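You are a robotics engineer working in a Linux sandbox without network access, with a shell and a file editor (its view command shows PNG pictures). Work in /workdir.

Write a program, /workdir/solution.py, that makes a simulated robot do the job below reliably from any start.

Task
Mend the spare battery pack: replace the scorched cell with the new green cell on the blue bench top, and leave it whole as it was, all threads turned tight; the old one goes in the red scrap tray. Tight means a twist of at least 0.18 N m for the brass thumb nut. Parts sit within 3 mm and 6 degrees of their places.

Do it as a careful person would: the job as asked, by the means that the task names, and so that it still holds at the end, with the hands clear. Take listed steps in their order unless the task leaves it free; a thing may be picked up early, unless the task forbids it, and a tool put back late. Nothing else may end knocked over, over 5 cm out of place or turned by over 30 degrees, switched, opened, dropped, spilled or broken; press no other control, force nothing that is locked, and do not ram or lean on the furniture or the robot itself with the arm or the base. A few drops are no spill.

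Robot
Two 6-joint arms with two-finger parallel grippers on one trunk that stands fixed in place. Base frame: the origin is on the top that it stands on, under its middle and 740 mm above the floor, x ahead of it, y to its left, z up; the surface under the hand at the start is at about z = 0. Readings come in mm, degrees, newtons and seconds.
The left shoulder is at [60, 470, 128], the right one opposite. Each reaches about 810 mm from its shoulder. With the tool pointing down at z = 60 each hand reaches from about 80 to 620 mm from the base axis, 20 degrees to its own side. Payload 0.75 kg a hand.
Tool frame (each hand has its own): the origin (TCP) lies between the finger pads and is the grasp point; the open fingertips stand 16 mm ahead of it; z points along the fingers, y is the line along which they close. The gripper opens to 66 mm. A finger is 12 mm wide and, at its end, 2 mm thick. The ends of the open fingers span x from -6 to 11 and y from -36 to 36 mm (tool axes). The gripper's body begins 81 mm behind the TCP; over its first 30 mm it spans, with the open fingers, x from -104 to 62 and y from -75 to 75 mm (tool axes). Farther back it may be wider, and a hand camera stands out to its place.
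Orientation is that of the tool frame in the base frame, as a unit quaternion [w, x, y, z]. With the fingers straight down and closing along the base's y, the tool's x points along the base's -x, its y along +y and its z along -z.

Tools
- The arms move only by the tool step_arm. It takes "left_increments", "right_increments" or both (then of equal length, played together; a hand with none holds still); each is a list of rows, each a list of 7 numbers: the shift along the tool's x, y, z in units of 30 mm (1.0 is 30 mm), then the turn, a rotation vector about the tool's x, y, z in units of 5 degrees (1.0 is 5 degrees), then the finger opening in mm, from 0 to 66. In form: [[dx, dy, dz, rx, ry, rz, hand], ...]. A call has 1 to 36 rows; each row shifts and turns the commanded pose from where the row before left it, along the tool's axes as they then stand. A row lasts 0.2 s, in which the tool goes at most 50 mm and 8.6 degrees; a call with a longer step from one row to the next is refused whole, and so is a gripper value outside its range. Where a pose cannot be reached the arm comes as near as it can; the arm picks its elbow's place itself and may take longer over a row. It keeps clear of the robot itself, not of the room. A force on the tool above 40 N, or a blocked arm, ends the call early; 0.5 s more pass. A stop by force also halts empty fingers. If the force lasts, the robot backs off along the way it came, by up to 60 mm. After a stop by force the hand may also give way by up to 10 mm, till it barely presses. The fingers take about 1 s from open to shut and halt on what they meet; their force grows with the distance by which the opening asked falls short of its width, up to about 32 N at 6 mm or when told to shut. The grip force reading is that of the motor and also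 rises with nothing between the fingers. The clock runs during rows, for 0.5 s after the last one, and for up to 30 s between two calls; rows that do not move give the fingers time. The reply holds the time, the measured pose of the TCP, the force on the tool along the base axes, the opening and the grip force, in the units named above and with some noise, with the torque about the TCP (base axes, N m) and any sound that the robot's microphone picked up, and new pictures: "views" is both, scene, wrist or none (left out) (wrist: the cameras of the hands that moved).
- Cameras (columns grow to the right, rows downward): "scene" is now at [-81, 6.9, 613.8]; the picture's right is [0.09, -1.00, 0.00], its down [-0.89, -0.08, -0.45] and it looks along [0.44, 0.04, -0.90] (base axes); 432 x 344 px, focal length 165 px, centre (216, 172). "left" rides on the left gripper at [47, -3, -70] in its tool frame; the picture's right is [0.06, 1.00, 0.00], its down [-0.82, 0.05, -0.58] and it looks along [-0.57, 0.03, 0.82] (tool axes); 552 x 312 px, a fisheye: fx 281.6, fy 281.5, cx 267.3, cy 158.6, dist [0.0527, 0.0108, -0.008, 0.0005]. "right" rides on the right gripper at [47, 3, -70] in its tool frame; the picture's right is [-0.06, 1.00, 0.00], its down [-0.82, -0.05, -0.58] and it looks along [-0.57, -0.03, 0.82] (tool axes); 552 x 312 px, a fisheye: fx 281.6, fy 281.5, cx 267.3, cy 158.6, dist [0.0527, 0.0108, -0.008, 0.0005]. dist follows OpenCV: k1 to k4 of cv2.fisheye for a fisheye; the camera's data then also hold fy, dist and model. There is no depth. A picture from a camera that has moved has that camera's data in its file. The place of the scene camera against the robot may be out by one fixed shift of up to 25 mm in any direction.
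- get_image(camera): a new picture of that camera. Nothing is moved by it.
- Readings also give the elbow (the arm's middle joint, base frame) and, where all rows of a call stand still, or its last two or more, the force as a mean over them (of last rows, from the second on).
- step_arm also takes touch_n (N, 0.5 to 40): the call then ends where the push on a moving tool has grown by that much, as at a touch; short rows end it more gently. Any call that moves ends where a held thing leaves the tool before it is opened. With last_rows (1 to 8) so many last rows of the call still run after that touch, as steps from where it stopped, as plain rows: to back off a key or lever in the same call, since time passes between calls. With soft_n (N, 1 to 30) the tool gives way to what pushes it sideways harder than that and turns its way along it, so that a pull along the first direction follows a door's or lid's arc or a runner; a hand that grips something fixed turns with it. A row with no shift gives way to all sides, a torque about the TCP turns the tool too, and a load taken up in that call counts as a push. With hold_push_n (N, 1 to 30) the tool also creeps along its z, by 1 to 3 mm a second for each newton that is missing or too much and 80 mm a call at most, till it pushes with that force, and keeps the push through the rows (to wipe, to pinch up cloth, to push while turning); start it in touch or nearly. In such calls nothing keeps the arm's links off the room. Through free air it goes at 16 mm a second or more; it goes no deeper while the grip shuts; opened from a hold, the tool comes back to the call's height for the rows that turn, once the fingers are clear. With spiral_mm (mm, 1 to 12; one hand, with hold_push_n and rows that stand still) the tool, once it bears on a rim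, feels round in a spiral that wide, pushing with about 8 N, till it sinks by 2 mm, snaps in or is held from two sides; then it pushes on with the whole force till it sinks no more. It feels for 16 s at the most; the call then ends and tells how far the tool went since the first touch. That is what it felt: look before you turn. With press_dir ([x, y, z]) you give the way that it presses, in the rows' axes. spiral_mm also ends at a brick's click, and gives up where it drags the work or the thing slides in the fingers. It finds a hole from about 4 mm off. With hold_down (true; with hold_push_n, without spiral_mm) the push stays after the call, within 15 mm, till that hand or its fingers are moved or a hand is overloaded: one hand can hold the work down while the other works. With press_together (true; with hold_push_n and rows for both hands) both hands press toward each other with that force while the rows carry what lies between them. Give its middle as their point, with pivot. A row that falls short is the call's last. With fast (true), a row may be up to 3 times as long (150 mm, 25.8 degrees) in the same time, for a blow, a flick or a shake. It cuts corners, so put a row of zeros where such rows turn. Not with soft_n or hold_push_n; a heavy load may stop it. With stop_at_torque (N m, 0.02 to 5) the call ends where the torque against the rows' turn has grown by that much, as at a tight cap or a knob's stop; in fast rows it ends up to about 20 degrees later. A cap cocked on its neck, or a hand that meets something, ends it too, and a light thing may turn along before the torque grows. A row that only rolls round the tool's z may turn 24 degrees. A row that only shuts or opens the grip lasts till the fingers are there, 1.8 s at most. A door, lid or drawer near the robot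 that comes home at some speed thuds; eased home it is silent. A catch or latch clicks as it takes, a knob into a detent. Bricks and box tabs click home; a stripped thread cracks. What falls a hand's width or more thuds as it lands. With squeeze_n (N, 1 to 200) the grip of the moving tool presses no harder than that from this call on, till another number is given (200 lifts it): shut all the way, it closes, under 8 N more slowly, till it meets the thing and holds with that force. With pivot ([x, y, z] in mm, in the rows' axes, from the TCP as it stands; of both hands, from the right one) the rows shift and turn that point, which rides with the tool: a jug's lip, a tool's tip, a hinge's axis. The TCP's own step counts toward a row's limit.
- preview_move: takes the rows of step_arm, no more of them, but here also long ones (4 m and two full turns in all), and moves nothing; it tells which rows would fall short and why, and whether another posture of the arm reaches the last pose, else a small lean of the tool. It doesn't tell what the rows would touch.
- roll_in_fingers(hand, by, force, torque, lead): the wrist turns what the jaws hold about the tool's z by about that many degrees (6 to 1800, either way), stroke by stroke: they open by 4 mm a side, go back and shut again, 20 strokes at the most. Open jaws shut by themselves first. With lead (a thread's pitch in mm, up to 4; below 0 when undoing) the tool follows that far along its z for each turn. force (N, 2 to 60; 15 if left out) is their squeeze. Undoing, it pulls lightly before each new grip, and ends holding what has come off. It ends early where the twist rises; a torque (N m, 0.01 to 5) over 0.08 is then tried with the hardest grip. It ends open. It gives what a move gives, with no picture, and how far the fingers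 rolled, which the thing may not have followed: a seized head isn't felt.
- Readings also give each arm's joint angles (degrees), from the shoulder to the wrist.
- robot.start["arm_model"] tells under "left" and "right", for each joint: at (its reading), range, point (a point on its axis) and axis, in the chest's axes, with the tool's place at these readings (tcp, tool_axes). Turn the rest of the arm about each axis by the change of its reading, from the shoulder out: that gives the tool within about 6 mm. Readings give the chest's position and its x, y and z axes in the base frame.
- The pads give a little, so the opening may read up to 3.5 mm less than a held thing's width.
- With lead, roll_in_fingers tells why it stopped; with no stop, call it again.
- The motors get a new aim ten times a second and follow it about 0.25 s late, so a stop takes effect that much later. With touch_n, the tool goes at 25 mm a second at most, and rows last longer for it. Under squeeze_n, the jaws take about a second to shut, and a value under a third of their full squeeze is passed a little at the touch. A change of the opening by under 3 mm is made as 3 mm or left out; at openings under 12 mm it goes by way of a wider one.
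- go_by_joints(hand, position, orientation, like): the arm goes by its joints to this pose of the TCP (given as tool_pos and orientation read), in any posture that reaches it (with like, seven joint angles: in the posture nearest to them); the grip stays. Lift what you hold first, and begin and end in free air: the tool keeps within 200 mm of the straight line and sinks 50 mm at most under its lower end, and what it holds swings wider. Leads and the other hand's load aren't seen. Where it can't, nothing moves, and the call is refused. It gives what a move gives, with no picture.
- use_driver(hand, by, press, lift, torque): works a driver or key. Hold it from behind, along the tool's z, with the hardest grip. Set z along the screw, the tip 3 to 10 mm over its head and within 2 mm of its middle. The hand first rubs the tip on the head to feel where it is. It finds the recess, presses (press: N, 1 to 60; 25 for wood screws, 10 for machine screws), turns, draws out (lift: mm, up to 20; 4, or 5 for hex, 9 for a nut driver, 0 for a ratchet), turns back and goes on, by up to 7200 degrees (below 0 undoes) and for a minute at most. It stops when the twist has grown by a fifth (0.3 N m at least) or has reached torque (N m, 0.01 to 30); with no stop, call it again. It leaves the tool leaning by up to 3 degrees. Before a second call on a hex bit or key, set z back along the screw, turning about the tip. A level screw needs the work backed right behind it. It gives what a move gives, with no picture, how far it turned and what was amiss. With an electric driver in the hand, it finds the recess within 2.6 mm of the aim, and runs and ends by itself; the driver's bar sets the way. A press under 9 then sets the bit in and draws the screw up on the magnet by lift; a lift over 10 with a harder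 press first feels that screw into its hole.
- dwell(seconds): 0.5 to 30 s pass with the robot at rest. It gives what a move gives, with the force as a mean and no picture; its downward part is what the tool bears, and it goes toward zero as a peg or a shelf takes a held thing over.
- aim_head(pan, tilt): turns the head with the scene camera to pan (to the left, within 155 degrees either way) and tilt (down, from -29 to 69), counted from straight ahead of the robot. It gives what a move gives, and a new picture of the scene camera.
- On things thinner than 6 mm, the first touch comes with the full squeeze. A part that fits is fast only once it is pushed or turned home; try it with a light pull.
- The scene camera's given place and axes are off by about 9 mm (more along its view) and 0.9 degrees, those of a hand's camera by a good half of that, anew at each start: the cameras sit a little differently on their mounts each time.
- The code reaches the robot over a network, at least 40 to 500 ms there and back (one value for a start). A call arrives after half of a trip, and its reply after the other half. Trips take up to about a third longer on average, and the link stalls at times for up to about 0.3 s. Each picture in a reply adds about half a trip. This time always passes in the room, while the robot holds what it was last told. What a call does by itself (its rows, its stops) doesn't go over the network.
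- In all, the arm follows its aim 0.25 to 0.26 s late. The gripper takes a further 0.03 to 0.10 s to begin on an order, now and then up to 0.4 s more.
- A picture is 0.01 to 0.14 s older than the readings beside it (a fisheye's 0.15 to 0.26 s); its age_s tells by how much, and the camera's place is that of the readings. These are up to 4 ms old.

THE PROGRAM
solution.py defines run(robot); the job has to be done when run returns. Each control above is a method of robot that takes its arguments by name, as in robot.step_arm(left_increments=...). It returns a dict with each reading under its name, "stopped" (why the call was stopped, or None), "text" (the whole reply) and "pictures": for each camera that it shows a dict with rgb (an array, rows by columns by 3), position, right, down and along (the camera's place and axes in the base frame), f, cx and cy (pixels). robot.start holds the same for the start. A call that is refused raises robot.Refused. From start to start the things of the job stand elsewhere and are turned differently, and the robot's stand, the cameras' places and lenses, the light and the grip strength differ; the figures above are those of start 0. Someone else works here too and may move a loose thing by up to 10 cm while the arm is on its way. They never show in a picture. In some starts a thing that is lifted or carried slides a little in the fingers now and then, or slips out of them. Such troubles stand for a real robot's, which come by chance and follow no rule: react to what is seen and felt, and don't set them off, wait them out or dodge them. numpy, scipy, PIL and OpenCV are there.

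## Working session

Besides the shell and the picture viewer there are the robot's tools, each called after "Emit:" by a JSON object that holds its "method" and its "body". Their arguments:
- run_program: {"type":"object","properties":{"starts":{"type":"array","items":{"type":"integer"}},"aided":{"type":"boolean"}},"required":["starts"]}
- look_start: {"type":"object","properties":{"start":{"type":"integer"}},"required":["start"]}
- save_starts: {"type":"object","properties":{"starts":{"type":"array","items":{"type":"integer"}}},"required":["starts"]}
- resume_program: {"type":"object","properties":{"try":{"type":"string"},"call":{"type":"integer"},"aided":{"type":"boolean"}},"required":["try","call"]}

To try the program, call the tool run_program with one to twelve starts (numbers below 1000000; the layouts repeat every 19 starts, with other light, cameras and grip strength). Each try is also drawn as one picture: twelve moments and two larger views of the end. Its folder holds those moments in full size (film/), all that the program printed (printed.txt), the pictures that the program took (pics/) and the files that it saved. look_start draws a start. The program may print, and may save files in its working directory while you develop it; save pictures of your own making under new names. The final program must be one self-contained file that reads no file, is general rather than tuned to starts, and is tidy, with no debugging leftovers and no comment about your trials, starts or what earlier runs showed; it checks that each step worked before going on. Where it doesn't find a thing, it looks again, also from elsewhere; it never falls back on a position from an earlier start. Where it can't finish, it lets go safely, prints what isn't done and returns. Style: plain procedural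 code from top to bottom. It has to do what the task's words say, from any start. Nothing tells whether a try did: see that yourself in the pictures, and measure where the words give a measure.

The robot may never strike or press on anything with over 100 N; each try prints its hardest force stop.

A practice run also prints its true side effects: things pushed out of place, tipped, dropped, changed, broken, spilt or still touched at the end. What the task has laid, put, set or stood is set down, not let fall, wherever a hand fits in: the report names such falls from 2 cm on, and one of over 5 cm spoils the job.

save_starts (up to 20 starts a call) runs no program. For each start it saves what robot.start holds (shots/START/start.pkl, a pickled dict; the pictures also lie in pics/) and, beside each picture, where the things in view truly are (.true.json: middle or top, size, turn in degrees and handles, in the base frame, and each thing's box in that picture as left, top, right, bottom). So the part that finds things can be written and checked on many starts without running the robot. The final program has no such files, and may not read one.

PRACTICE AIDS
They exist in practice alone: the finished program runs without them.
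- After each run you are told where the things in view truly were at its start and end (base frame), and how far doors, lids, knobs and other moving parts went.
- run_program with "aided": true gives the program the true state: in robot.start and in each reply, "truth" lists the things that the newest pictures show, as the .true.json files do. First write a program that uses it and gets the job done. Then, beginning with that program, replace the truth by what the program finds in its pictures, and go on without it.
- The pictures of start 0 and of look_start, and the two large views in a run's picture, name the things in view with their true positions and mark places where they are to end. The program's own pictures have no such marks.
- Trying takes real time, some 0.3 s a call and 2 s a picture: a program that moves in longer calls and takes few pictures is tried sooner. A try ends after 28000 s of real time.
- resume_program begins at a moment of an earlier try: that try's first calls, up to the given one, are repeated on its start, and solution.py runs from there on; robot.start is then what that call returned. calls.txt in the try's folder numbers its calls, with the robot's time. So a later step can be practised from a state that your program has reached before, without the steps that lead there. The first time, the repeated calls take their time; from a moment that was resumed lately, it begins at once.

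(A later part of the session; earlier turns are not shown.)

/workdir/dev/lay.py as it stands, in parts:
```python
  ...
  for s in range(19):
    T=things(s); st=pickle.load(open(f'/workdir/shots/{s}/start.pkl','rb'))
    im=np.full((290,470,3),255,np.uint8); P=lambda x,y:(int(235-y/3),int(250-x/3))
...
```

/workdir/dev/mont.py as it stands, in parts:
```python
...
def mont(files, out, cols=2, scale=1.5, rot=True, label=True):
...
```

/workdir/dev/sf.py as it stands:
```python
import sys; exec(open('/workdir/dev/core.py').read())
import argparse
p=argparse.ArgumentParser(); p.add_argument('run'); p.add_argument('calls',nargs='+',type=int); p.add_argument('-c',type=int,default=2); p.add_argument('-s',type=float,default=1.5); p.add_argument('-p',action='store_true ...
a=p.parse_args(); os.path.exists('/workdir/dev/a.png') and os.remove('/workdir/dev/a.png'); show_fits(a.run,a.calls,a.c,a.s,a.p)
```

View /workdir/dev/a.png

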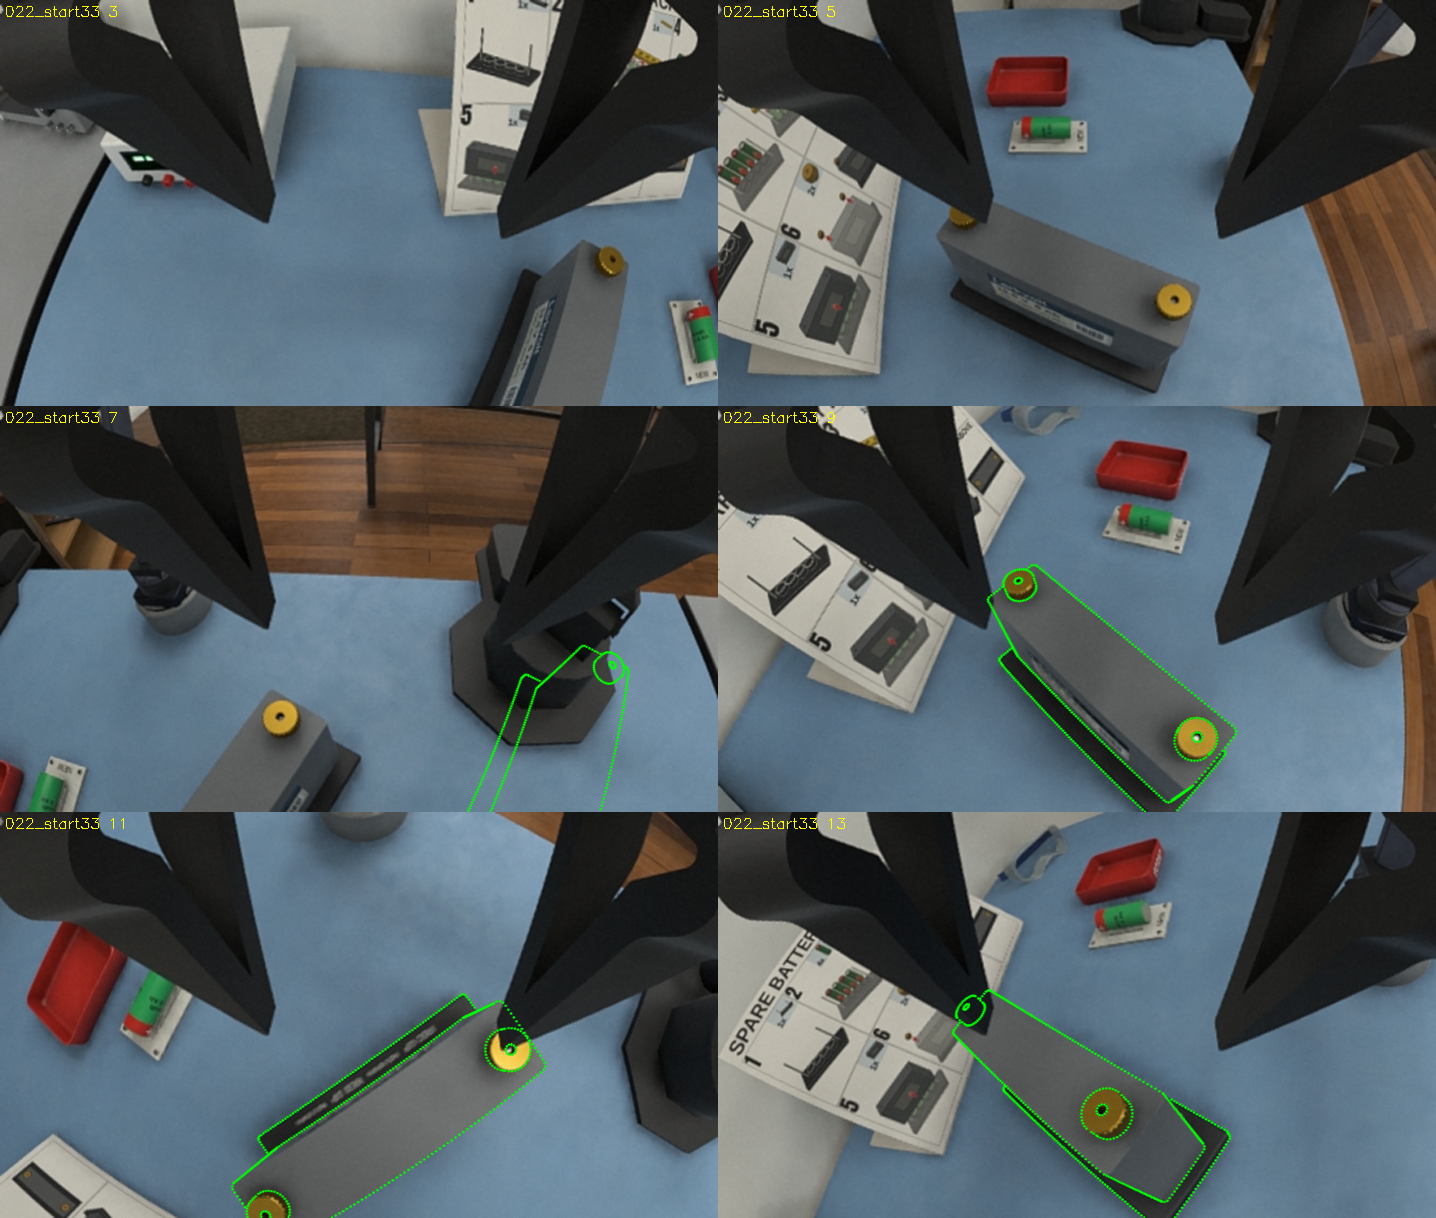

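```bash
cd /workdir && python3 dev/sf.py 022_start33 28 32 34 46 -c 2 -s 1.4; cat dev/t40.py
```

```text
import sys; exec(open('/workdir/dev/core.py').read())
run=sys.argv[1]; P=run_pics(run); ims=[]
COL=dict(blue=(255,128,0),yellow=(0,255,255),green=(0,255,0),red=(0,0,255),brown=(0,80,160),grey=(200,200,200),dark=(70,0,70))
for c in map(int,sys.argv[2:]):
    c=min(P,key=lambda k:abs(k-c-0.1)); arm,pic=run_picture(run,c,P=P)
    im=np.zeros(pic.rgb.shape,np.uint8)
    for k,v in COL.items(): im[pic.colours[k]]=v
    im[pic.colours['grey']&pic.colours['dark']]=(130,100,130)
    ims+=flipall([pic.lens['rgb'][...,::-1],im])
mont(ims,'/workdir/dev/a.png',2,1)
```

View /workdir/dev/a.png

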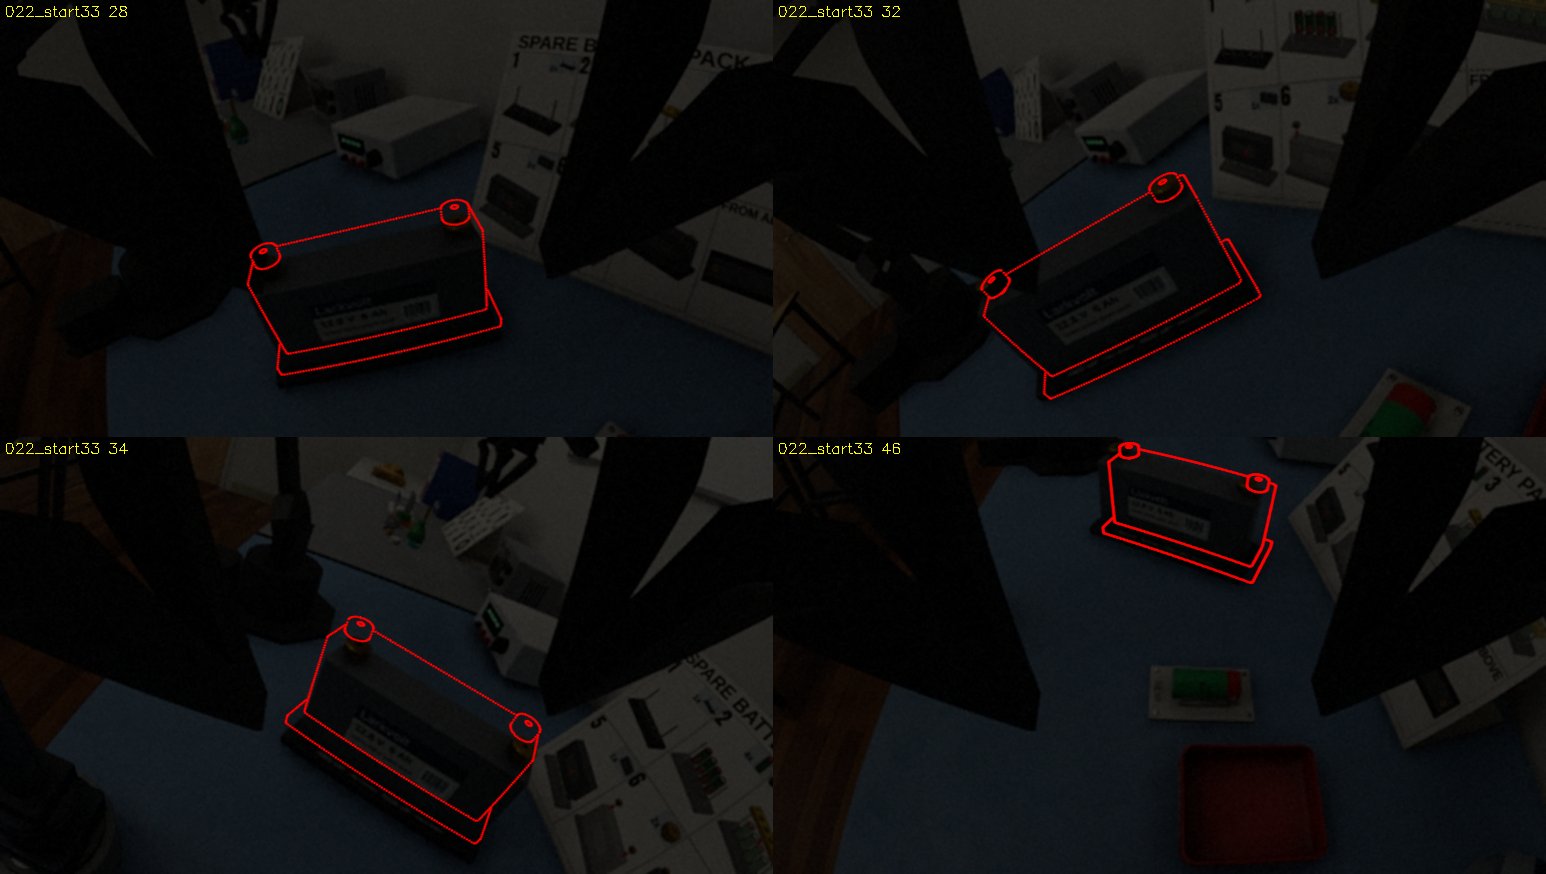

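Emit:
{"method": "save_starts", "body": {"starts": [19,20,21,22,23,24,25,26,27,28,29,30,31,32,33,34,35,36,37,38]}}

```text
shots/19: start.pkl, pics/000_scene.true.json, pics/000_right.true.json, pics/000_left.true.json
shots/20: start.pkl, pics/000_scene.true.json, pics/000_right.true.json, pics/000_left.true.json
shots/21: start.pkl, pics/000_scene.true.json, pics/000_right.true.json, pics/000_left.true.json
shots/22: start.pkl, pics/000_scene.true.json, pics/000_right.true.json, pics/000_left.true.json
shots/23: start.pkl, pics/000_scene.true.json, pics/000_right.true.json, pics/000_left.true.json
shots/24: start.pkl, pics/000_scene.true.json, pics/000_right.true.json, pics/000_left.true.json
shots/25: start.pkl, pics/000_scene.true.json, pics/000_right.true.json, pics/000_left.true.json
shots/26: start.pkl, pics/000_scene.true.json, pics/000_right.true.json, pics/000_left.true.json
shots/27: start.pkl, pics/000_scene.true.json, pics/000_right.true.json, pics/000_left.true.json
shots/28: start.pkl, pics/000_scene.true.json, pics/000_right.true.json, pics/000_left.true.json
shots/29: start.pkl, pics/000_scene.true.json, pics/000_right.true.json, pics/000_left.true.json
shots/30: start.pkl, pics/000_scene.true.json, pics/000_right.true.json, pics/000_left.true.json
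shots/31: start.pkl, pics/000_scene.true.json, pics/000_right.true.json, pics/000_left.true.json
shots/32: start.pkl, pics/000_scene.true.json, pics/000_right.true.json, pics/000_left.true.json
shots/33: start.pkl, pics/000_scene.true.json, pics/000_right.true.json, pics/000_left.true.json
shots/34: start.pkl, pics/000_scene.true.json, pics/000_right.true.json, pics/000_left.true.json
shots/35: start.pkl, pics/000_scene.true.json, pics/000_right.true.json, pics/000_left.true.json
shots/36: start.pkl, pics/000_scene.true.json, pics/000_right.true.json, pics/000_left.true.json
shots/37: start.pkl, pics/000_scene.true.json, pics/000_right.true.json, pics/000_left.true.json
shots/38: start.pkl, pics/000_scene.true.json, pics/000_right.true.json, pics/000_left.true.json
```

Emit:
{"method": "save_starts", "body": {"starts": [39,40,41,42,43,44,45,46,47,48,49,50,51,52,53,54,55,56,57,58]}}

```text
shots/39: start.pkl, pics/000_scene.true.json, pics/000_right.true.json, pics/000_left.true.json
shots/40: start.pkl, pics/000_scene.true.json, pics/000_right.true.json, pics/000_left.true.json
shots/41: start.pkl, pics/000_scene.true.json, pics/000_right.true.json, pics/000_left.true.json
shots/42: start.pkl, pics/000_scene.true.json, pics/000_right.true.json, pics/000_left.true.json
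shots/43: start.pkl, pics/000_scene.true.json, pics/000_right.true.json, pics/000_left.true.json
shots/44: start.pkl, pics/000_scene.true.json, pics/000_right.true.json, pics/000_left.true.json
shots/45: start.pkl, pics/000_scene.true.json, pics/000_right.true.json, pics/000_left.true.json
shots/46: start.pkl, pics/000_scene.true.json, pics/000_right.true.json, pics/000_left.true.json
shots/47: start.pkl, pics/000_scene.true.json, pics/000_right.true.json, pics/000_left.true.json
shots/48: start.pkl, pics/000_scene.true.json, pics/000_right.true.json, pics/000_left.true.json
shots/49: start.pkl, pics/000_scene.true.json, pics/000_right.true.json, pics/000_left.true.json
shots/50: start.pkl, pics/000_scene.true.json, pics/000_right.true.json, pics/000_left.true.json
shots/51: start.pkl, pics/000_scene.true.json, pics/000_right.true.json, pics/000_left.true.json
shots/52: start.pkl, pics/000_scene.true.json, pics/000_right.true.json, pics/000_left.true.json
shots/53: start.pkl, pics/000_scene.true.json, pics/000_right.true.json, pics/000_left.true.json
shots/54: start.pkl, pics/000_scene.true.json, pics/000_right.true.json, pics/000_left.true.json
shots/55: start.pkl, pics/000_scene.true.json, pics/000_right.true.json, pics/000_left.true.json
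shots/56: start.pkl, pics/000_scene.true.json, pics/000_right.true.json, pics/000_left.true.json
shots/57: start.pkl, pics/000_scene.true.json, pics/000_right.true.json, pics/000_left.true.json
shots/58: start.pkl, pics/000_scene.true.json, pics/000_right.true.json, pics/000_left.true.json
```

Emit:
{"method": "save_starts", "body": {"starts": [59,60,61,62,63,64,65,66,67,68,69,70,71,72,73,74,75,76,77,78]}}

```text
shots/59: start.pkl, pics/000_scene.true.json, pics/000_right.true.json, pics/000_left.true.json
shots/60: start.pkl, pics/000_scene.true.json, pics/000_right.true.json, pics/000_left.true.json
shots/61: start.pkl, pics/000_scene.true.json, pics/000_right.true.json, pics/000_left.true.json
shots/62: start.pkl, pics/000_scene.true.json, pics/000_right.true.json, pics/000_left.true.json
shots/63: start.pkl, pics/000_scene.true.json, pics/000_right.true.json, pics/000_left.true.json
shots/64: start.pkl, pics/000_scene.true.json, pics/000_right.true.json, pics/000_left.true.json
shots/65: start.pkl, pics/000_scene.true.json, pics/000_right.true.json, pics/000_left.true.json
shots/66: start.pkl, pics/000_scene.true.json, pics/000_right.true.json, pics/000_left.true.json
shots/67: start.pkl, pics/000_scene.true.json, pics/000_right.true.json, pics/000_left.true.json
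shots/68: start.pkl, pics/000_scene.true.json, pics/000_right.true.json, pics/000_left.true.json
shots/69: start.pkl, pics/000_scene.true.json, pics/000_right.true.json, pics/000_left.true.json
shots/70: start.pkl, pics/000_scene.true.json, pics/000_right.true.json, pics/000_left.true.json
shots/71: start.pkl, pics/000_scene.true.json, pics/000_right.true.json, pics/000_left.true.json
shots/72: start.pkl, pics/000_scene.true.json, pics/000_right.true.json, pics/000_left.true.json
shots/73: start.pkl, pics/000_scene.true.json, pics/000_right.true.json, pics/000_left.true.json
shots/74: start.pkl, pics/000_scene.true.json, pics/000_right.true.json, pics/000_left.true.json
shots/75: start.pkl, pics/000_scene.true.json, pics/000_right.true.json, pics/000_left.true.json
shots/76: start.pkl, pics/000_scene.true.json, pics/000_right.true.json, pics/000_left.true.json
shots/77: start.pkl, pics/000_scene.true.json, pics/000_right.true.json, pics/000_left.true.json
shots/78: start.pkl, pics/000_scene.true.json, pics/000_right.true.json, pics/000_left.true.json
```

```bash
cd /workdir && cat dev/mont.py; cat > dev/t46.py <<'EOF'
exec(open('/workdir/dev/core.py').read())
for h in ('left','right'):
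    ims=[]
    for s in range(79):
        im=cv2.imread(f'/workdir/shots/{s}/pics/000_{h}.png')
        st=pickle.load(open(f'/workdir/shots/{s}/start.pkl','rb')); im=np.ascontiguousarray(st['pictures'][h]['rgb'][::-1,::-1,::-1])
        im=cv2.resize(im,None,fx=.36,fy=.36,interpolation=cv2.INTER_AREA); cv2.putText(im,str(s),(2,12),0,0.45,(0,255,255),1); ims.append(im)
    mont(ims,f'/workdir/dev/{"a" if h=="left" else "b"}.png',8,1)
EOF
python3 dev/t46.py
```

```text
import sys, cv2, numpy as np
def mont(files, out, cols=2, scale=1.5, rot=True, label=True):
    ims=[]
    for f in files:
        a=cv2.imread(f) if isinstance(f,str) else f
        if isinstance(f,str) and rot and ('left' in f or 'right' in f): a=a[::-1,::-1].copy()
        a=cv2.resize(a,None,fx=scale,fy=scale,interpolation=cv2.INTER_CUBIC if scale>=1 else cv2.INTER_AREA)
        if label and isinstance(f,str): cv2.putText(a,f.split('/')[-1][:-4],(4,16),cv2.FONT_HERSHEY_SIMPLEX,0.55,(0,255,255),1,cv2.LINE_AA)
        ims.append(a)
    H=max(i.shape[0] for i in ims); W=max(i.shape[1] for i in ims)
    rows=(len(ims)+cols-1)//cols
    M=np.zeros((rows*H,cols*W,3),np.uint8)
    for k,a in enumerate(ims):
        M[k//cols*H:k//cols*H+a.shape[0],k%cols*W:k%cols*W+a.shape[1]]=a
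    cv2.imwrite(out,M)
if __name__=='__main__':
    import argparse
    p=argparse.ArgumentParser(); p.add_argument('files',nargs='+'); p.add_argument('-o',default='/workdir/dev/a.png'); p.add_argument('-c',type=int,default=2); p.add_argument('-s',type=float,default=1.5); p.add_argument('--norot',action='store_true')
    a=p.parse_args(); mont(a.files,a.o,a.c,a.s,not a.norot)
```

View /workdir/dev/a.png

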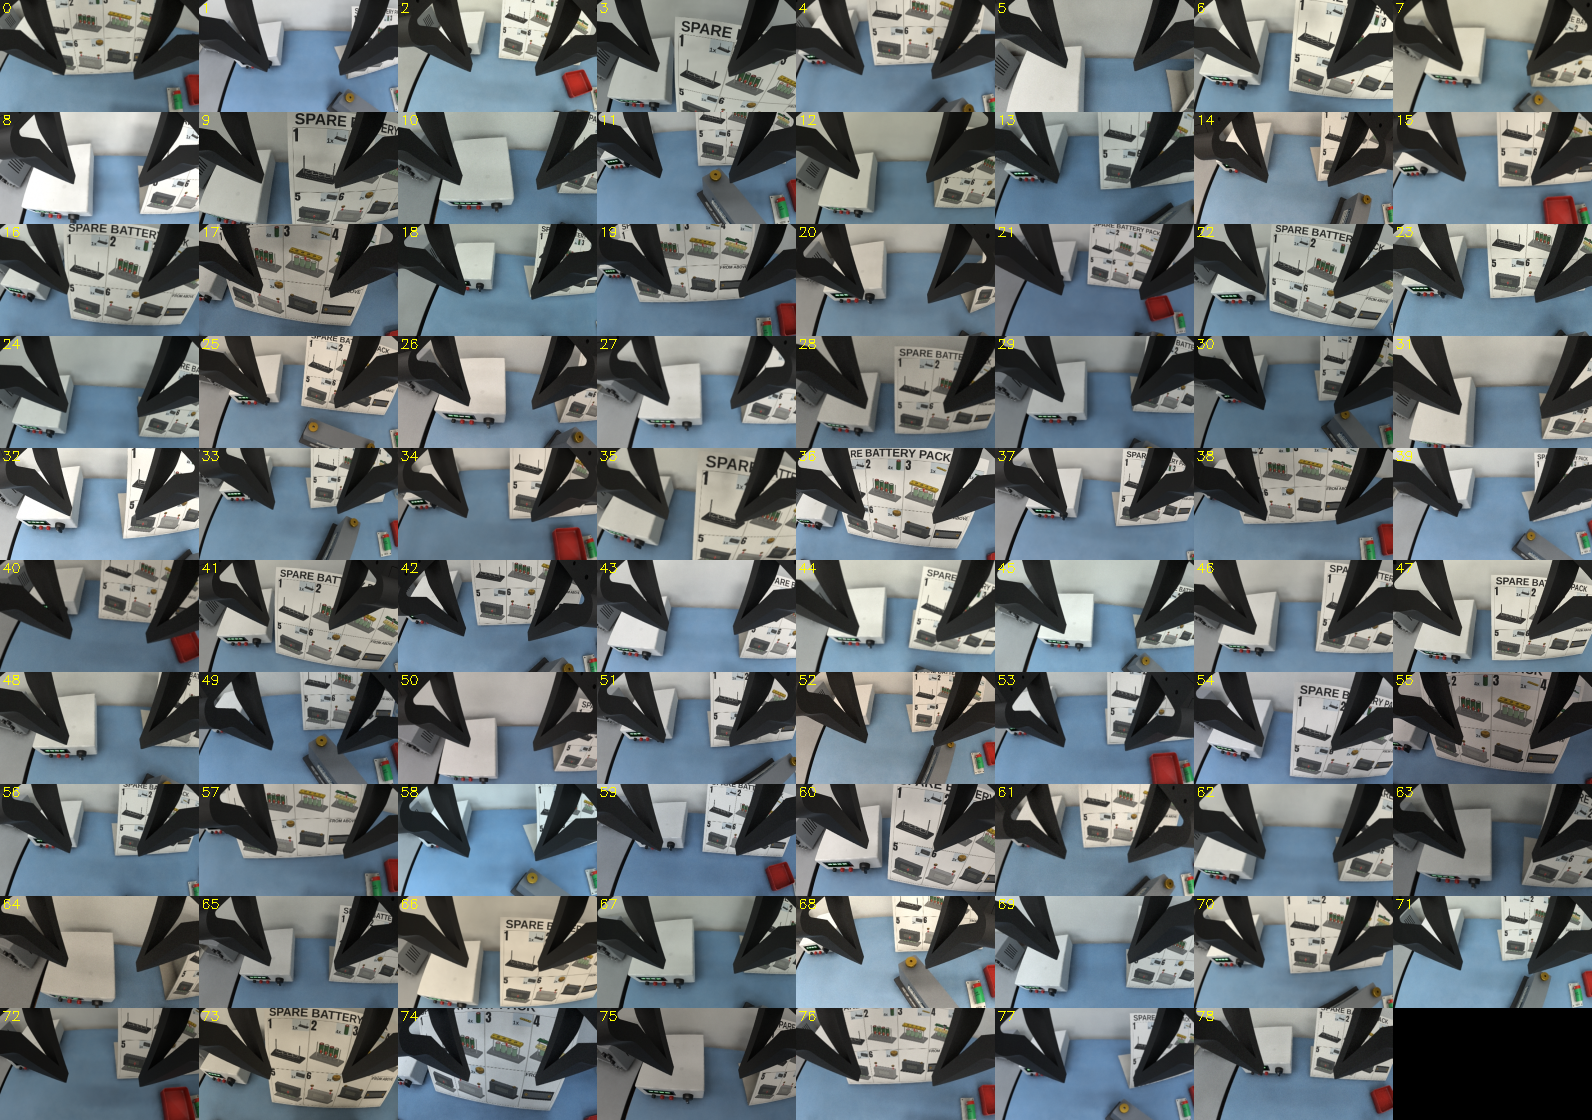

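View /workdir/dev/b.png

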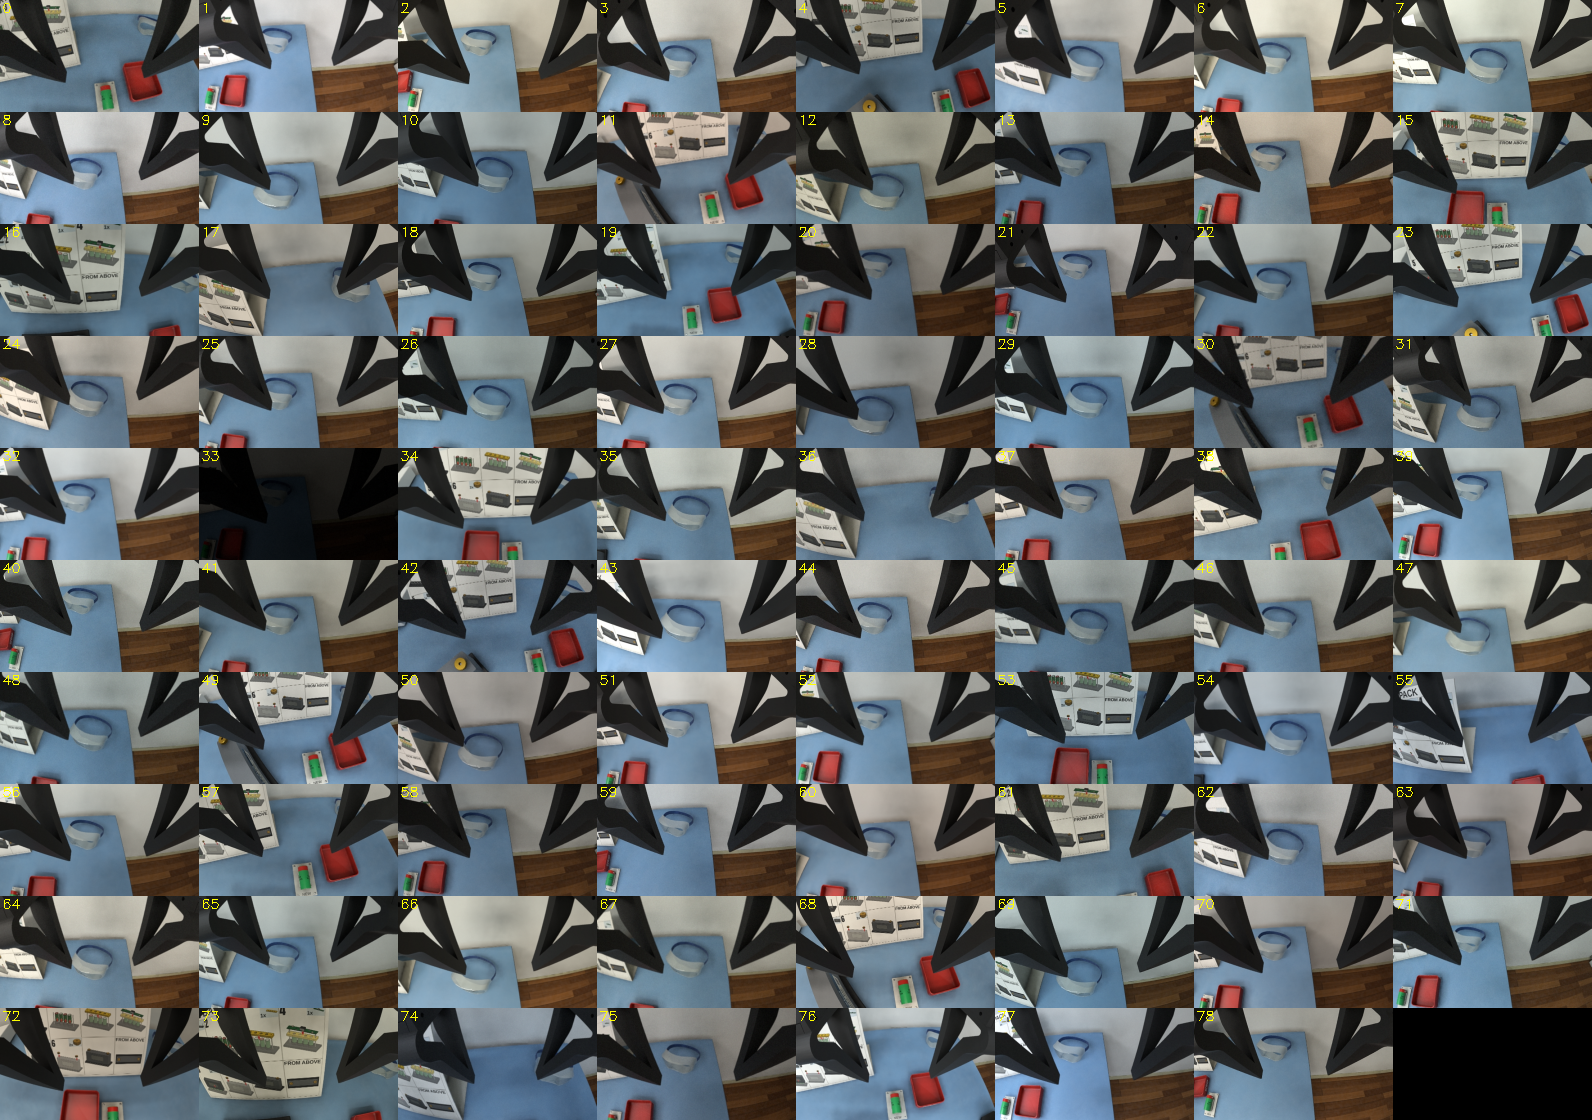

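```bash
cd /workdir && cat > dev/t47.py <<'EOF'
exec(open('/workdir/dev/core.py').read())
R=[]
for s in range(79):
    st=pickle.load(open(f'/workdir/shots/{s}/start.pkl','rb'))
    for h in ('left','right'):
        raw=np.asarray(st['pictures'][h]['rgb'],np.float32); rgb=cv2.GaussianBlur(raw,(0,0),0.7)
        g=190/np.percentile(rgb[...,1],90)
        L=np.log(rgb*g+6); blu=(L[...,2]-L[...,0])*(L[...,1]>np.log(60))
        m=blu>np.percentile(blu,93)
        c=np.median(rgb[m],0); l=np.log(c*g+6)
        m2=(abs(L-l).max(2)<0.25)&(abs(L[...,2]-L[...,0]-l[2]+l[0])<0.1)
        noise=np.median(abs(raw-cv2.GaussianBlur(raw,(0,0),1.5))[cv2.erode(m2.astype(np.uint8),np.ones((7,7)))>0])/c[1]*140
        R.append((s,h=='left',*c,l[0]-l[1],l[2]-l[1],l[2]-l[0],g,noise,m2.mean()))
R=np.array(R)
print('cols s left r g b warm cool diff gain noise share')
for k in (3,5,6,7,9):
    o=np.argsort(R[:,k]); print(k); print(R[o[[0,1,2,len(o)//2,-3,-2,-1]]])
EOF
python3 dev/t47.py
```

```text
cols s left r g b warm cool diff gain noise share
3
[[ 33.     0.     9.22  14.64  18.86  -0.43   0.24   0.67   6.48   6.24   0.14]
 [ 63.     1.    60.03  78.48  95.63  -0.25   0.19   0.44   1.34   1.93   0.15]
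 [ 55.     1.    65.85  81.63 100.91  -0.2    0.2    0.41   1.39   1.88   0.2 ]
 [  0.     0.    91.53 120.34 139.23  -0.26   0.14   0.4    1.16   1.5    0.43]
 [ 68.     1.   123.15 151.4  167.6   -0.2    0.1    0.29   0.87   1.25   0.31]
 [  2.     1.   120.28 152.15 170.54  -0.22   0.11   0.33   0.84   0.77   0.38]
 [  8.     1.   120.55 154.16 183.17  -0.23   0.16   0.4    0.76   0.52   0.18]]
5
[[ 33.     0.     9.22  14.64  18.86  -0.43   0.24   0.67   6.48   6.24   0.14]
 [ 58.     1.    96.94 139.63 177.89  -0.35   0.23   0.58   0.98   0.58   0.38]
 [ 53.     0.    77.6  110.03 138.28  -0.33   0.22   0.55   1.07   1.32   0.36]
 [ 33.     1.    98.78 127.69 150.1   -0.24   0.16   0.4    1.09   0.72   0.44]
 [ 66.     1.   100.9  121.57 134.76  -0.18   0.1    0.27   0.92   0.56   0.06]
 [ 14.     0.   107.57 128.57 140.55  -0.17   0.09   0.26   1.09   1.56   0.22]
 [  3.     1.    86.21  98.97 102.61  -0.13   0.03   0.16   1.01   0.69   0.01]]
6
[[  3.     1.    86.21  98.97 102.61  -0.13   0.03   0.16   1.01   0.69   0.01]
 [  7.     1.   108.6  135.63 146.39  -0.21   0.07   0.28   0.95   0.67   0.26]
 [ 14.     0.   107.57 128.57 140.55  -0.17   0.09   0.26   1.09   1.56   0.22]
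 [ 18.     0.    86.82 113.84 135.56  -0.26   0.17   0.43   1.23   0.57   0.2 ]
 [ 55.     0.    83.65 115.32 149.96  -0.3    0.25   0.56   1.15   0.85   0.36]
 [ 74.     1.    78.6  109.45 143.58  -0.31   0.26   0.57   1.06   1.54   0.21]
 [ 74.     0.    70.27  98.64 130.03  -0.32   0.26   0.59   1.24   1.32   0.34]]
7
[[  3.     1.    86.21  98.97 102.61  -0.13   0.03   0.16   1.01   0.69   0.01]
 [ 14.     0.   107.57 128.57 140.55  -0.17   0.09   0.26   1.09   1.56   0.22]
 [ 66.     1.   100.9  121.57 134.76  -0.18   0.1    0.27   0.92   0.56   0.06]
 [ 36.     1.   103.03 132.43 158.11  -0.24   0.17   0.41   0.89   0.75   0.22]
 [ 58.     1.    96.94 139.63 177.89  -0.35   0.23   0.58   0.98   0.58   0.38]
 [ 74.     0.    70.27  98.64 130.03  -0.32   0.26   0.59   1.24   1.32   0.34]
 [ 33.     0.     9.22  14.64  18.86  -0.43   0.24   0.67   6.48   6.24   0.14]]
9
[[ 66.     0.   104.67 133.49 151.88  -0.23   0.12   0.36   1.03   0.48   0.18]
 [ 51.     0.   102.08 129.41 153.6   -0.23   0.16   0.39   0.98   0.49   0.24]
 [ 60.     0.    99.18 121.38 142.44  -0.19   0.15   0.35   1.14   0.5    0.27]
 [ 41.     0.    89.31 114.59 132.61  -0.24   0.14   0.38   1.2    0.91   0.28]
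 [ 45.     0.    73.29  99.61 122.31  -0.29   0.2    0.49   1.19   1.93   0.23]
 [ 30.     0.    69.94  90.92 107.    -0.25   0.16   0.4    1.35   2.25   0.31]
 [ 33.     0.     9.22  14.64  18.86  -0.43   0.24   0.67   6.48   6.24   0.14]]
```

```bash
cd /workdir && cat > dev/t48.py <<'EOF'
exec(open('/workdir/dev/core.py').read())
for run,h in (('022_start33','right'),('022_start28','left')):
    fs=sorted(glob.glob(f'/workdir/runs/{run}/pics/*_{h}.png'),key=lambda x:int(x.split('/')[-1].split('_')[0]))
    out=[]
    for f in fs[:70]:
        rgb=cv2.GaussianBlur(cv2.imread(f)[...,::-1].astype(np.float32),(0,0),1.5); g=190/np.percentile(rgb[...,1],90)
        L=np.log(rgb*g+6); blu=(L[...,2]-L[...,0])*(L[...,1]>np.log(60)); m=blu>np.percentile(blu,93)
        out.append('%d/%d/%d'%(np.median(rgb[m],0)[1],np.percentile(rgb[...,1],90),rgb.mean()))
    print(run,' '.join(out))
fs=sorted(glob.glob(f'/workdir/runs/022_start33/pics/*_right.png'))
mont([np.clip(cv2.imread(f)[::-1,::-1].astype(float)*4.5,0,255).astype(np.uint8) for f in fs[:8:2]],'/workdir/dev/a.png',2,1.3)
EOF
python3 dev/t48.py
```

```text
022_start33 14/29/12 13/28/12 16/27/15 15/23/10 15/32/13 19/33/16 17/36/14 21/36/15 19/26/13 19/34/14 15/29/14 19/29/14 14/29/12 14/24/13 17/25/11 16/29/14 17/26/13 15/27/10 21/26/11 13/30/14 16/34/15 14/25/13 18/26/11 16/33/14 21/34/17 17/35/14 20/35/14 19/26/13 19/33/14 16/29/14 19/29/14 14/29/13 15/27/14 14/26/12 18/25/11 16/25/13 12/21/8 18/23/10 16/34/16 14/29/12 16/27/14 19/26/11 15/31/13 20/33/16 16/33/13 15/28/11 19/26/13 18/32/14 16/28/14 18/28/13 12/26/11 15/25/13 17/24/10 15/24/12 14/24/9 21/25/11 14/30/14 14/30/13 15/26/14 14/20/8 17/33/14 19/32/16 16/33/13 17/31/13 19/26/13 18/33/14 18/32/16 18/27/13 12/26/11 13/23/12
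022_start28 99/159/95 112/182/111 103/155/85 105/128/72 114/152/90 114/135/81 111/151/87 113/143/85 111/145/81 102/123/76 125/152/85 114/139/73 116/146/71 100/118/59 99/128/74 111/141/81 116/143/73 114/143/74 112/128/74 112/125/76 114/142/81 107/133/73 98/124/65 111/140/76 101/130/70 106/129/70 110/132/64 98/122/57 108/131/73 109/128/79 107/133/76 111/135/74 115/135/67 124/136/63 91/95/51 101/135/68 96/122/63 74/134/63 61/132/53 63/135/58 101/126/62 119/137/80 112/142/75 87/134/68 73/131/60 113/134/67 88/120/62 115/151/82 114/148/83 100/124/63 97/128/60 72/118/45 104/130/60 106/132/66 103/150/76 98/141/70 101/124/65 112/141/67 122/151/73 83/126/53 83/132/54 70/120/47 99/122/62 100/133/71 110/144/82 106/134/72 91/122/64 106/122/66 116/138/70 93/122/59
```

View /workdir/dev/a.png

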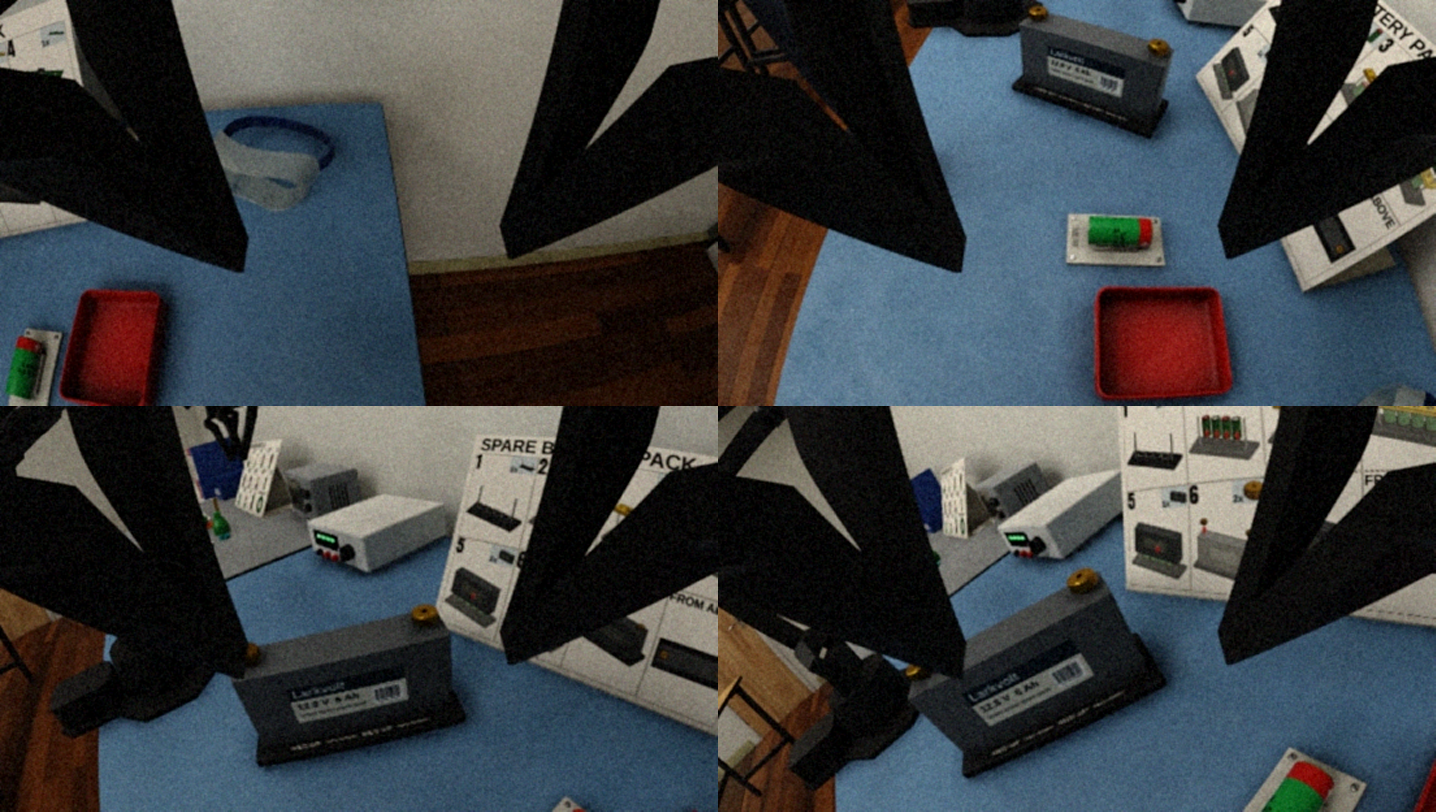

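```bash
cd /workdir && awk '/^== 8/,/^== 9/' runs/022_start31/log.txt | sed 's/  */ /g; s/ e \[.*//' | cut -c1-200 | head -40; echo; awk '/^== 8/,/^== 9/' runs/022_start28/log.txt | sed 's/  */ /g; s/ e \[.*//' | cut -c1-200 | head -32; cat dev/tr.py
```

```text
== 8 fit the new cell call 369 t 766.7 cpu 169
 [372] r new cell [ 79.8 -85.7 22. ] -69.3 d 0.60/0.97/25 0.35/0.01/19 0.28/0.20/8
 [374] r new cell [ 62.4 -73.3 21.8] -71.5 d [ -18.62 12.63 -0.14 0.09 -0.06 -110.78] 0.81/0.86/117 0.56/0.75/56 0.45/0.60/35
 [378] r new cell [ 61.4 -74.6 22.4] -171.5 d [-0.75 -1.28 0.78 -0. 0.4 0.91] 0.79/0.76/107 0.78/0.82/107 0.31/0.59/19
 [379] r settle 0 [-0.48 0.03 -0.17 0.25 0.09 -0.04] F [0.2, 0.9, 1.1]
 [380] r new cell [ 60.7 -74.1 23. ] 171.2 d [-0.1 0.18 -0.05 -0. 0. -0.21] 0.75/0.88/107 0.39/1.00/26 0.42/0.60/33
 [382] r settle glide [-0.59 0.08 4.6 0.38 -0.03 0.32] F [-0.7, -13.6, 22.7]
 [385] r new cell [ 60.6 -74.2 23.2] 175.0 d [-0.12 -0.14 0.25 -0. 0.2 0.08] 0.81/0.78/112 0.81/0.78/112 0.33/0.51/20
 [386] r settle 0 [ 0.75 -0.47 -0.08 -0.08 -0.17 -0.41] F [-0.2, 0.4, 2.1]
 [387] r new cell [ 60.4 -74.1 23.2] 169.9 d [ 0.01 -0.02 -0.25 0. -0.14 -0.08] 0.78/0.88/115 0.78/0.88/115 0.43/0.62/34
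 [389] r settle glide [ 0.98 -0.49 4.73 0.37 -0.09 -0.44] F [-0.5, -12.1, 23.3]
 [392] r new cell [ 60.7 -74.4 23.2] 175.7 d [ 0.14 -0.12 0.26 -0. 0.05 0.09] 0.80/0.78/111 0.80/0.78/109 0.47/0.66/38
 [393] r settle 0 [ 0.61 0.47 0.26 0.09 -0.15 -0.16] F [0.0, 0.7, 2.6]
 [394] r new cell [ 60.8 -73.9 23.2] 169.1 d [ 0.16 0.29 -0.2 0. -0.12 -0.14] 0.79/0.89/118 0.40/0.99/26 0.32/0.58/18
 [396] r settle glide [-0.66 0.06 4.56 0.2 -0.07 0.44] F [-0.1, -11.2, 21.8]
 [399] r new cell [ 60.7 -74.5 23.3] 176.1 d [-0.24 -0.44 0.29 -0. 0.17 0.33] 0.79/0.76/109 0.77/0.84/104 0.39/0.46/23
 [400] r settle 0 [-0.38 -0.06 0.11 0.12 0.01 0.04] F [-0.5, 0.9, 1.9]
 [401] r new cell [ 60.6 -73.9 23.2] 169.8 d [ 0.05 0.45 -0.26 0. -0.14 -0.24] 0.80/0.86/122 0.43/1.00/31 0.42/0.59/31
 [403] r settle glide [ 0.43 0.03 4.48 0.25 0.25 -0.01] F [-0.5, -13.2, 21.8]
 [406] r new cell [ 60.9 -74.2 23.2] 176.8 d [ 0.22 -0.25 0.25 -0. 0.15 0.1 ] 0.79/0.76/106 0.79/0.76/107 0.35/0.46/24
 [407] r settle 0 [ 0.25 -0.17 0.88 0.12 0.03 -0.18] F [0.1, 0.7, 2.1]
 [408] r new cell [ 60.7 -74. 23.2] 171.7 d [-0.2 0.15 -0.21 0. -0.13 -0.14] 0.79/0.85/121 0.80/0.85/121 0.46/0.63/39
 [410] r settle glide [-0.46 0.13 4.61 0.61 -0.05 0.2 ] F [-1.3, -13.7, 24.1]
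 [413] r new cell [ 60.6 -74.3 23.4] 177.6 d [-0.06 -0.28 0.39 -0. 0.2 0.17] 0.81/0.77/112 0.81/0.77/111 0.48/0.51/34
 [414] r settle 0 [-0.86 -0.33 0.89 0.17 0.03 0.18] F [0.4, 0.5, 2.7]
 [415] r new cell [ 60.6 -73.8 23.3] 170.3 d [ 0.14 0.38 -0.34 0. -0.19 -0.12] 0.79/0.87/118 0.71/0.92/92 0.48/0.66/41
 [417] STOP right stopped (right hand): the force on the tool passed its limit at 40 N (the readings are from after the stop); t [-0.8, -2.2, 4.6]
 [417] r settle glide [ 0.47 -0.14 4.67 0.39 0.1 -0.53] F [-0.8, -2.2, 4.6]
 [418] ! AGAIN the hand does not get round the new cell
 [420] r new cell [ 60.8 -74.1 23.2] 178.0 d [ 0.07 -0.16 0.26 -0. 0.13 0.13] 0.77/0.77/97 0.78/0.77/99 0.44/0.46/27
 [422] r settle 1 [ 0.03 -0.42 0.27 0.02 0.25 -0.27] F [-0.2, -0.3, 1.7]
 [423] r new cell [ 60.7 -74. 23.3] 172.2 d [ 0.01 -0.03 -0.21 0. -0.17 -0.1 ] 0.79/0.87/118 0.42/0.99/31 0.42/0.74/31
 [425] r settle glide [0.13 0.02 4.67 0.33 0.14 0.02] F [-0.3, -14.7, 23.1]
 [428] r new cell [ 60.9 -74. 23. ] 176.6 d [ 0.05 0.1 -0.08 0. -0.02 -0.09] 0.78/0.76/105 0.78/0.77/104 0.31/0.43/18
 [429] r settle 0 [ 0.23 -0.08 0.45 0.13 -0.08 -0.31] F [-0.3, 0.7, 2.4]
 [430] r new cell [ 60.8 -73.9 22.7] 178.1 d [-0.09 0.11 -0.24 0. -0.05 0. ] 0.77/0.88/112 0.76/0.88/112 0.42/0.60/32
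 [432] STOP right stopped (right hand): the force on the tool passed its limit at 40 N (the readings are from after the stop); t [-1.6, -2.5, 4.2]
 [432] r settle glide [ 1.04 -0.21 4.84 0.2 -0.01 -0.59] F [-1.6, -2.5, 4.2]
 [435] r new cell [ 60.7 -74.4 22.8] -176.1 d [-0.12 -0.38 0.39 -0. 0.22 0.08] 0.77/0.77/95 0.79/0.85/102 0.44/0.55/27
 [437] r settle 1 [-0.27 0.76 0.75 0.21 0.09 0.05] F [0.4, 0.7, 2.0]

== 8 fit the new cell call 302 t 643.6 cpu 125
 [305] r new cell [ 64.2 -78.5 21.8] 179.7 d 0.85/0.34/76 0.66/0.44/47 0.41/-0.23/25
 [307] r new cell [ 64.8 -77.9 21.5] -118.9 d [ 0.27 0.76 -0.12 -0. -0.1 -0.4 ] 0.80/0.89/113 0.80/0.89/113 0.54/0.78/60
 [311] r new cell [ 65.6 -76.9 20.6] -161.0 d [ 0.58 1.01 -0.77 0. 0.1 0.4 ] 0.64/0.86/65 0.66/0.91/69 0.27/0.69/14
 [313] r settle 1 [-0.59 0.51 0.36 0.02 0.18 0.07] F [-0.7, -3.5, -0.6]
 [314] r new cell [ 66.3 -77. 20.1] -161.6 d [0.59 0.29 0.07 0. 0.28 0.29] 0.65/0.91/78 0.61/0.91/68 0.31/0.80/15
 [316] r settle glide [-0.67 -0.39 7.65 0.59 0.11 0.12] F [-0.5, -20.9, 34.1]
 [319] r new cell [ 66.5 -77. 19.7] -168.6 d [ 0.15 -0.05 -0.39 0. 0.12 -0.11] 0.68/0.93/72 0.68/0.93/71 0.36/0.65/21
 [320] r settle 0 [-0.42 0.81 1. -0.1 0.05 0.07] F [0.0, -0.1, 1.7]
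 [321] r new cell [ 66.5 -77.4 19.9] -166.8 d [-0.01 -0.2 0.48 0. 0.11 0.3 ] 0.63/0.91/73 0.62/0.91/69 0.37/0.74/22
 [323] r settle glide [-0.32 -0.23 7.29 0.37 0.01 -0.1 ] F [-1.2, -19.6, 31.8]
 [326] r new cell [ 66.1 -77.7 20. ] -175.0 d [-0.28 -0.56 -0.41 0. 0.16 -0.08] 0.72/0.90/90 0.72/0.90/90 0.31/0.70/16
 [327] r settle 0 [ 0.33 -0. -0.14 0.07 -0.24 -0.05] F [0.8, 0.8, 1.5]
 [328] r new cell [ 66. -77.4 20.6] -174.2 d [-0.02 0.35 0.78 -0. 0.03 -0.08] 0.66/0.92/80 0.66/0.92/79 0.24/0.69/13
 [330] r settle glide [-0.27 -0.37 0.05 -0.04 -0.16 -0.05] F [1.0, -1.3, 9.5]
 [330] r settle 0 [-0.27 -0.37 0.05 -0.04 -0.16 -0.05] F [1.0, -1.3, 9.5]
 [335] r new cell [ 66.2 -77.7 20.4] -177.9 d [ 0.15 -0.4 -0.6 0. 0.18 0.04] 0.72/0.90/90 0.72/0.90/90 0.37/0.70/22
 [336] r settle 0 [ 0.55 -0.74 -0.71 0.1 -0.22 -0.25] F [0.0, 1.3, 2.2]
 [337] r new cell [ 66. -77.8 20.7] -176.2 d [-0.16 -0.04 0.5 -0. -0.12 0.05] 0.67/0.92/82 0.66/0.92/80 0.29/0.69/15
 [339] r settle glide [ 0.5 -0.37 0.06 0.11 -0.11 -0.3 ] F [0.2, 1.5, 2.4]
 [339] r settle 0 [ 0.5 -0.37 0.06 0.11 -0.11 -0.3 ] F [0.2, 1.5, 2.4]
 [344] r new cell [ 66.2 -78.4 19.9] -178.4 d [ 0.27 -0.62 -1.01 0. 0.13 -0.05] 0.70/0.91/88 0.70/0.91/87 0.37/0.75/23
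 [345] r settle 0 [-0.6 0. 0.15 0.03 -0.11 0.09] F [0.0, 0.5, 1.7]
 [346] r new cell [ 65.9 -78.3 20.4] -176.4 d [-0.28 0.2 0.81 -0. -0.02 -0. ] 0.69/0.92/85 0.67/0.92/80 0.32/0.71/17
 [348] r settle glide [-0.46 -0.49 -0.25 -0.04 -0.05 0.05] F [-0.6, 0.5, 2.6]
 [348] r settle 0 [-0.46 -0.49 -0.25 -0.04 -0.05 0.05] F [-0.6, 0.5, 2.6]
 [350] r hold new cell w 33.5 [ 1.68 -0.88 -5.31 0.19 0.99 0.33] 0.67/0.93/126 0.67/0.95/124 0.56/0.95/87
 [352] r hold new cell w 30.8 [ 0.74 -1.39 0.33 0.17 0.39 -0.08] 0.71/0.93/137 0.71/0.93/137 0.71/0.93/137
 [356] r hold new cell w 30.8 [-0.01 -0.3 0.41 0.02 -0.32 -0.31] 0.73/0.58/151 0.74/0.58/153 0.73/0.58/152
 [358] l new cell [203.9 4.6 171.3] 89.9 d [ 3.43 -0.02 -2.08 1.13 0.06 -0.05] 0.70/0.67/80 0.58/0.78/55 0.90/1.00/10
 [359] l settle 1 [ 1.08 0.63 0.8 -0.24 0.19 0.13] F [-1.2, 2.5, -0.4]
 [360] l new cell [204.7 3.8 170.8] 90.0 d [ 0.24 -1.07 -0.05 -0.85 1.51 -1.46] 0.59/0.71/55
import pickle,numpy as np,sys
np.set_printoptions(suppress=True, precision=2, linewidth=220, floatmode='fixed')
for t in pickle.load(open(f'/workdir/runs/{sys.argv[1]}/trace.pkl','rb')):
    if int(sys.argv[2])<=t['call']<=int(sys.argv[3]): print(t['call'],t['name'][0],t['tool'][:3,3].round(1),'q',t['joints'],'aim-q',t['aim']-t['joints'],t['F'],t['width'],t['by'][-2:], *([t['T']] if len(sys.argv)>4 else []))
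```

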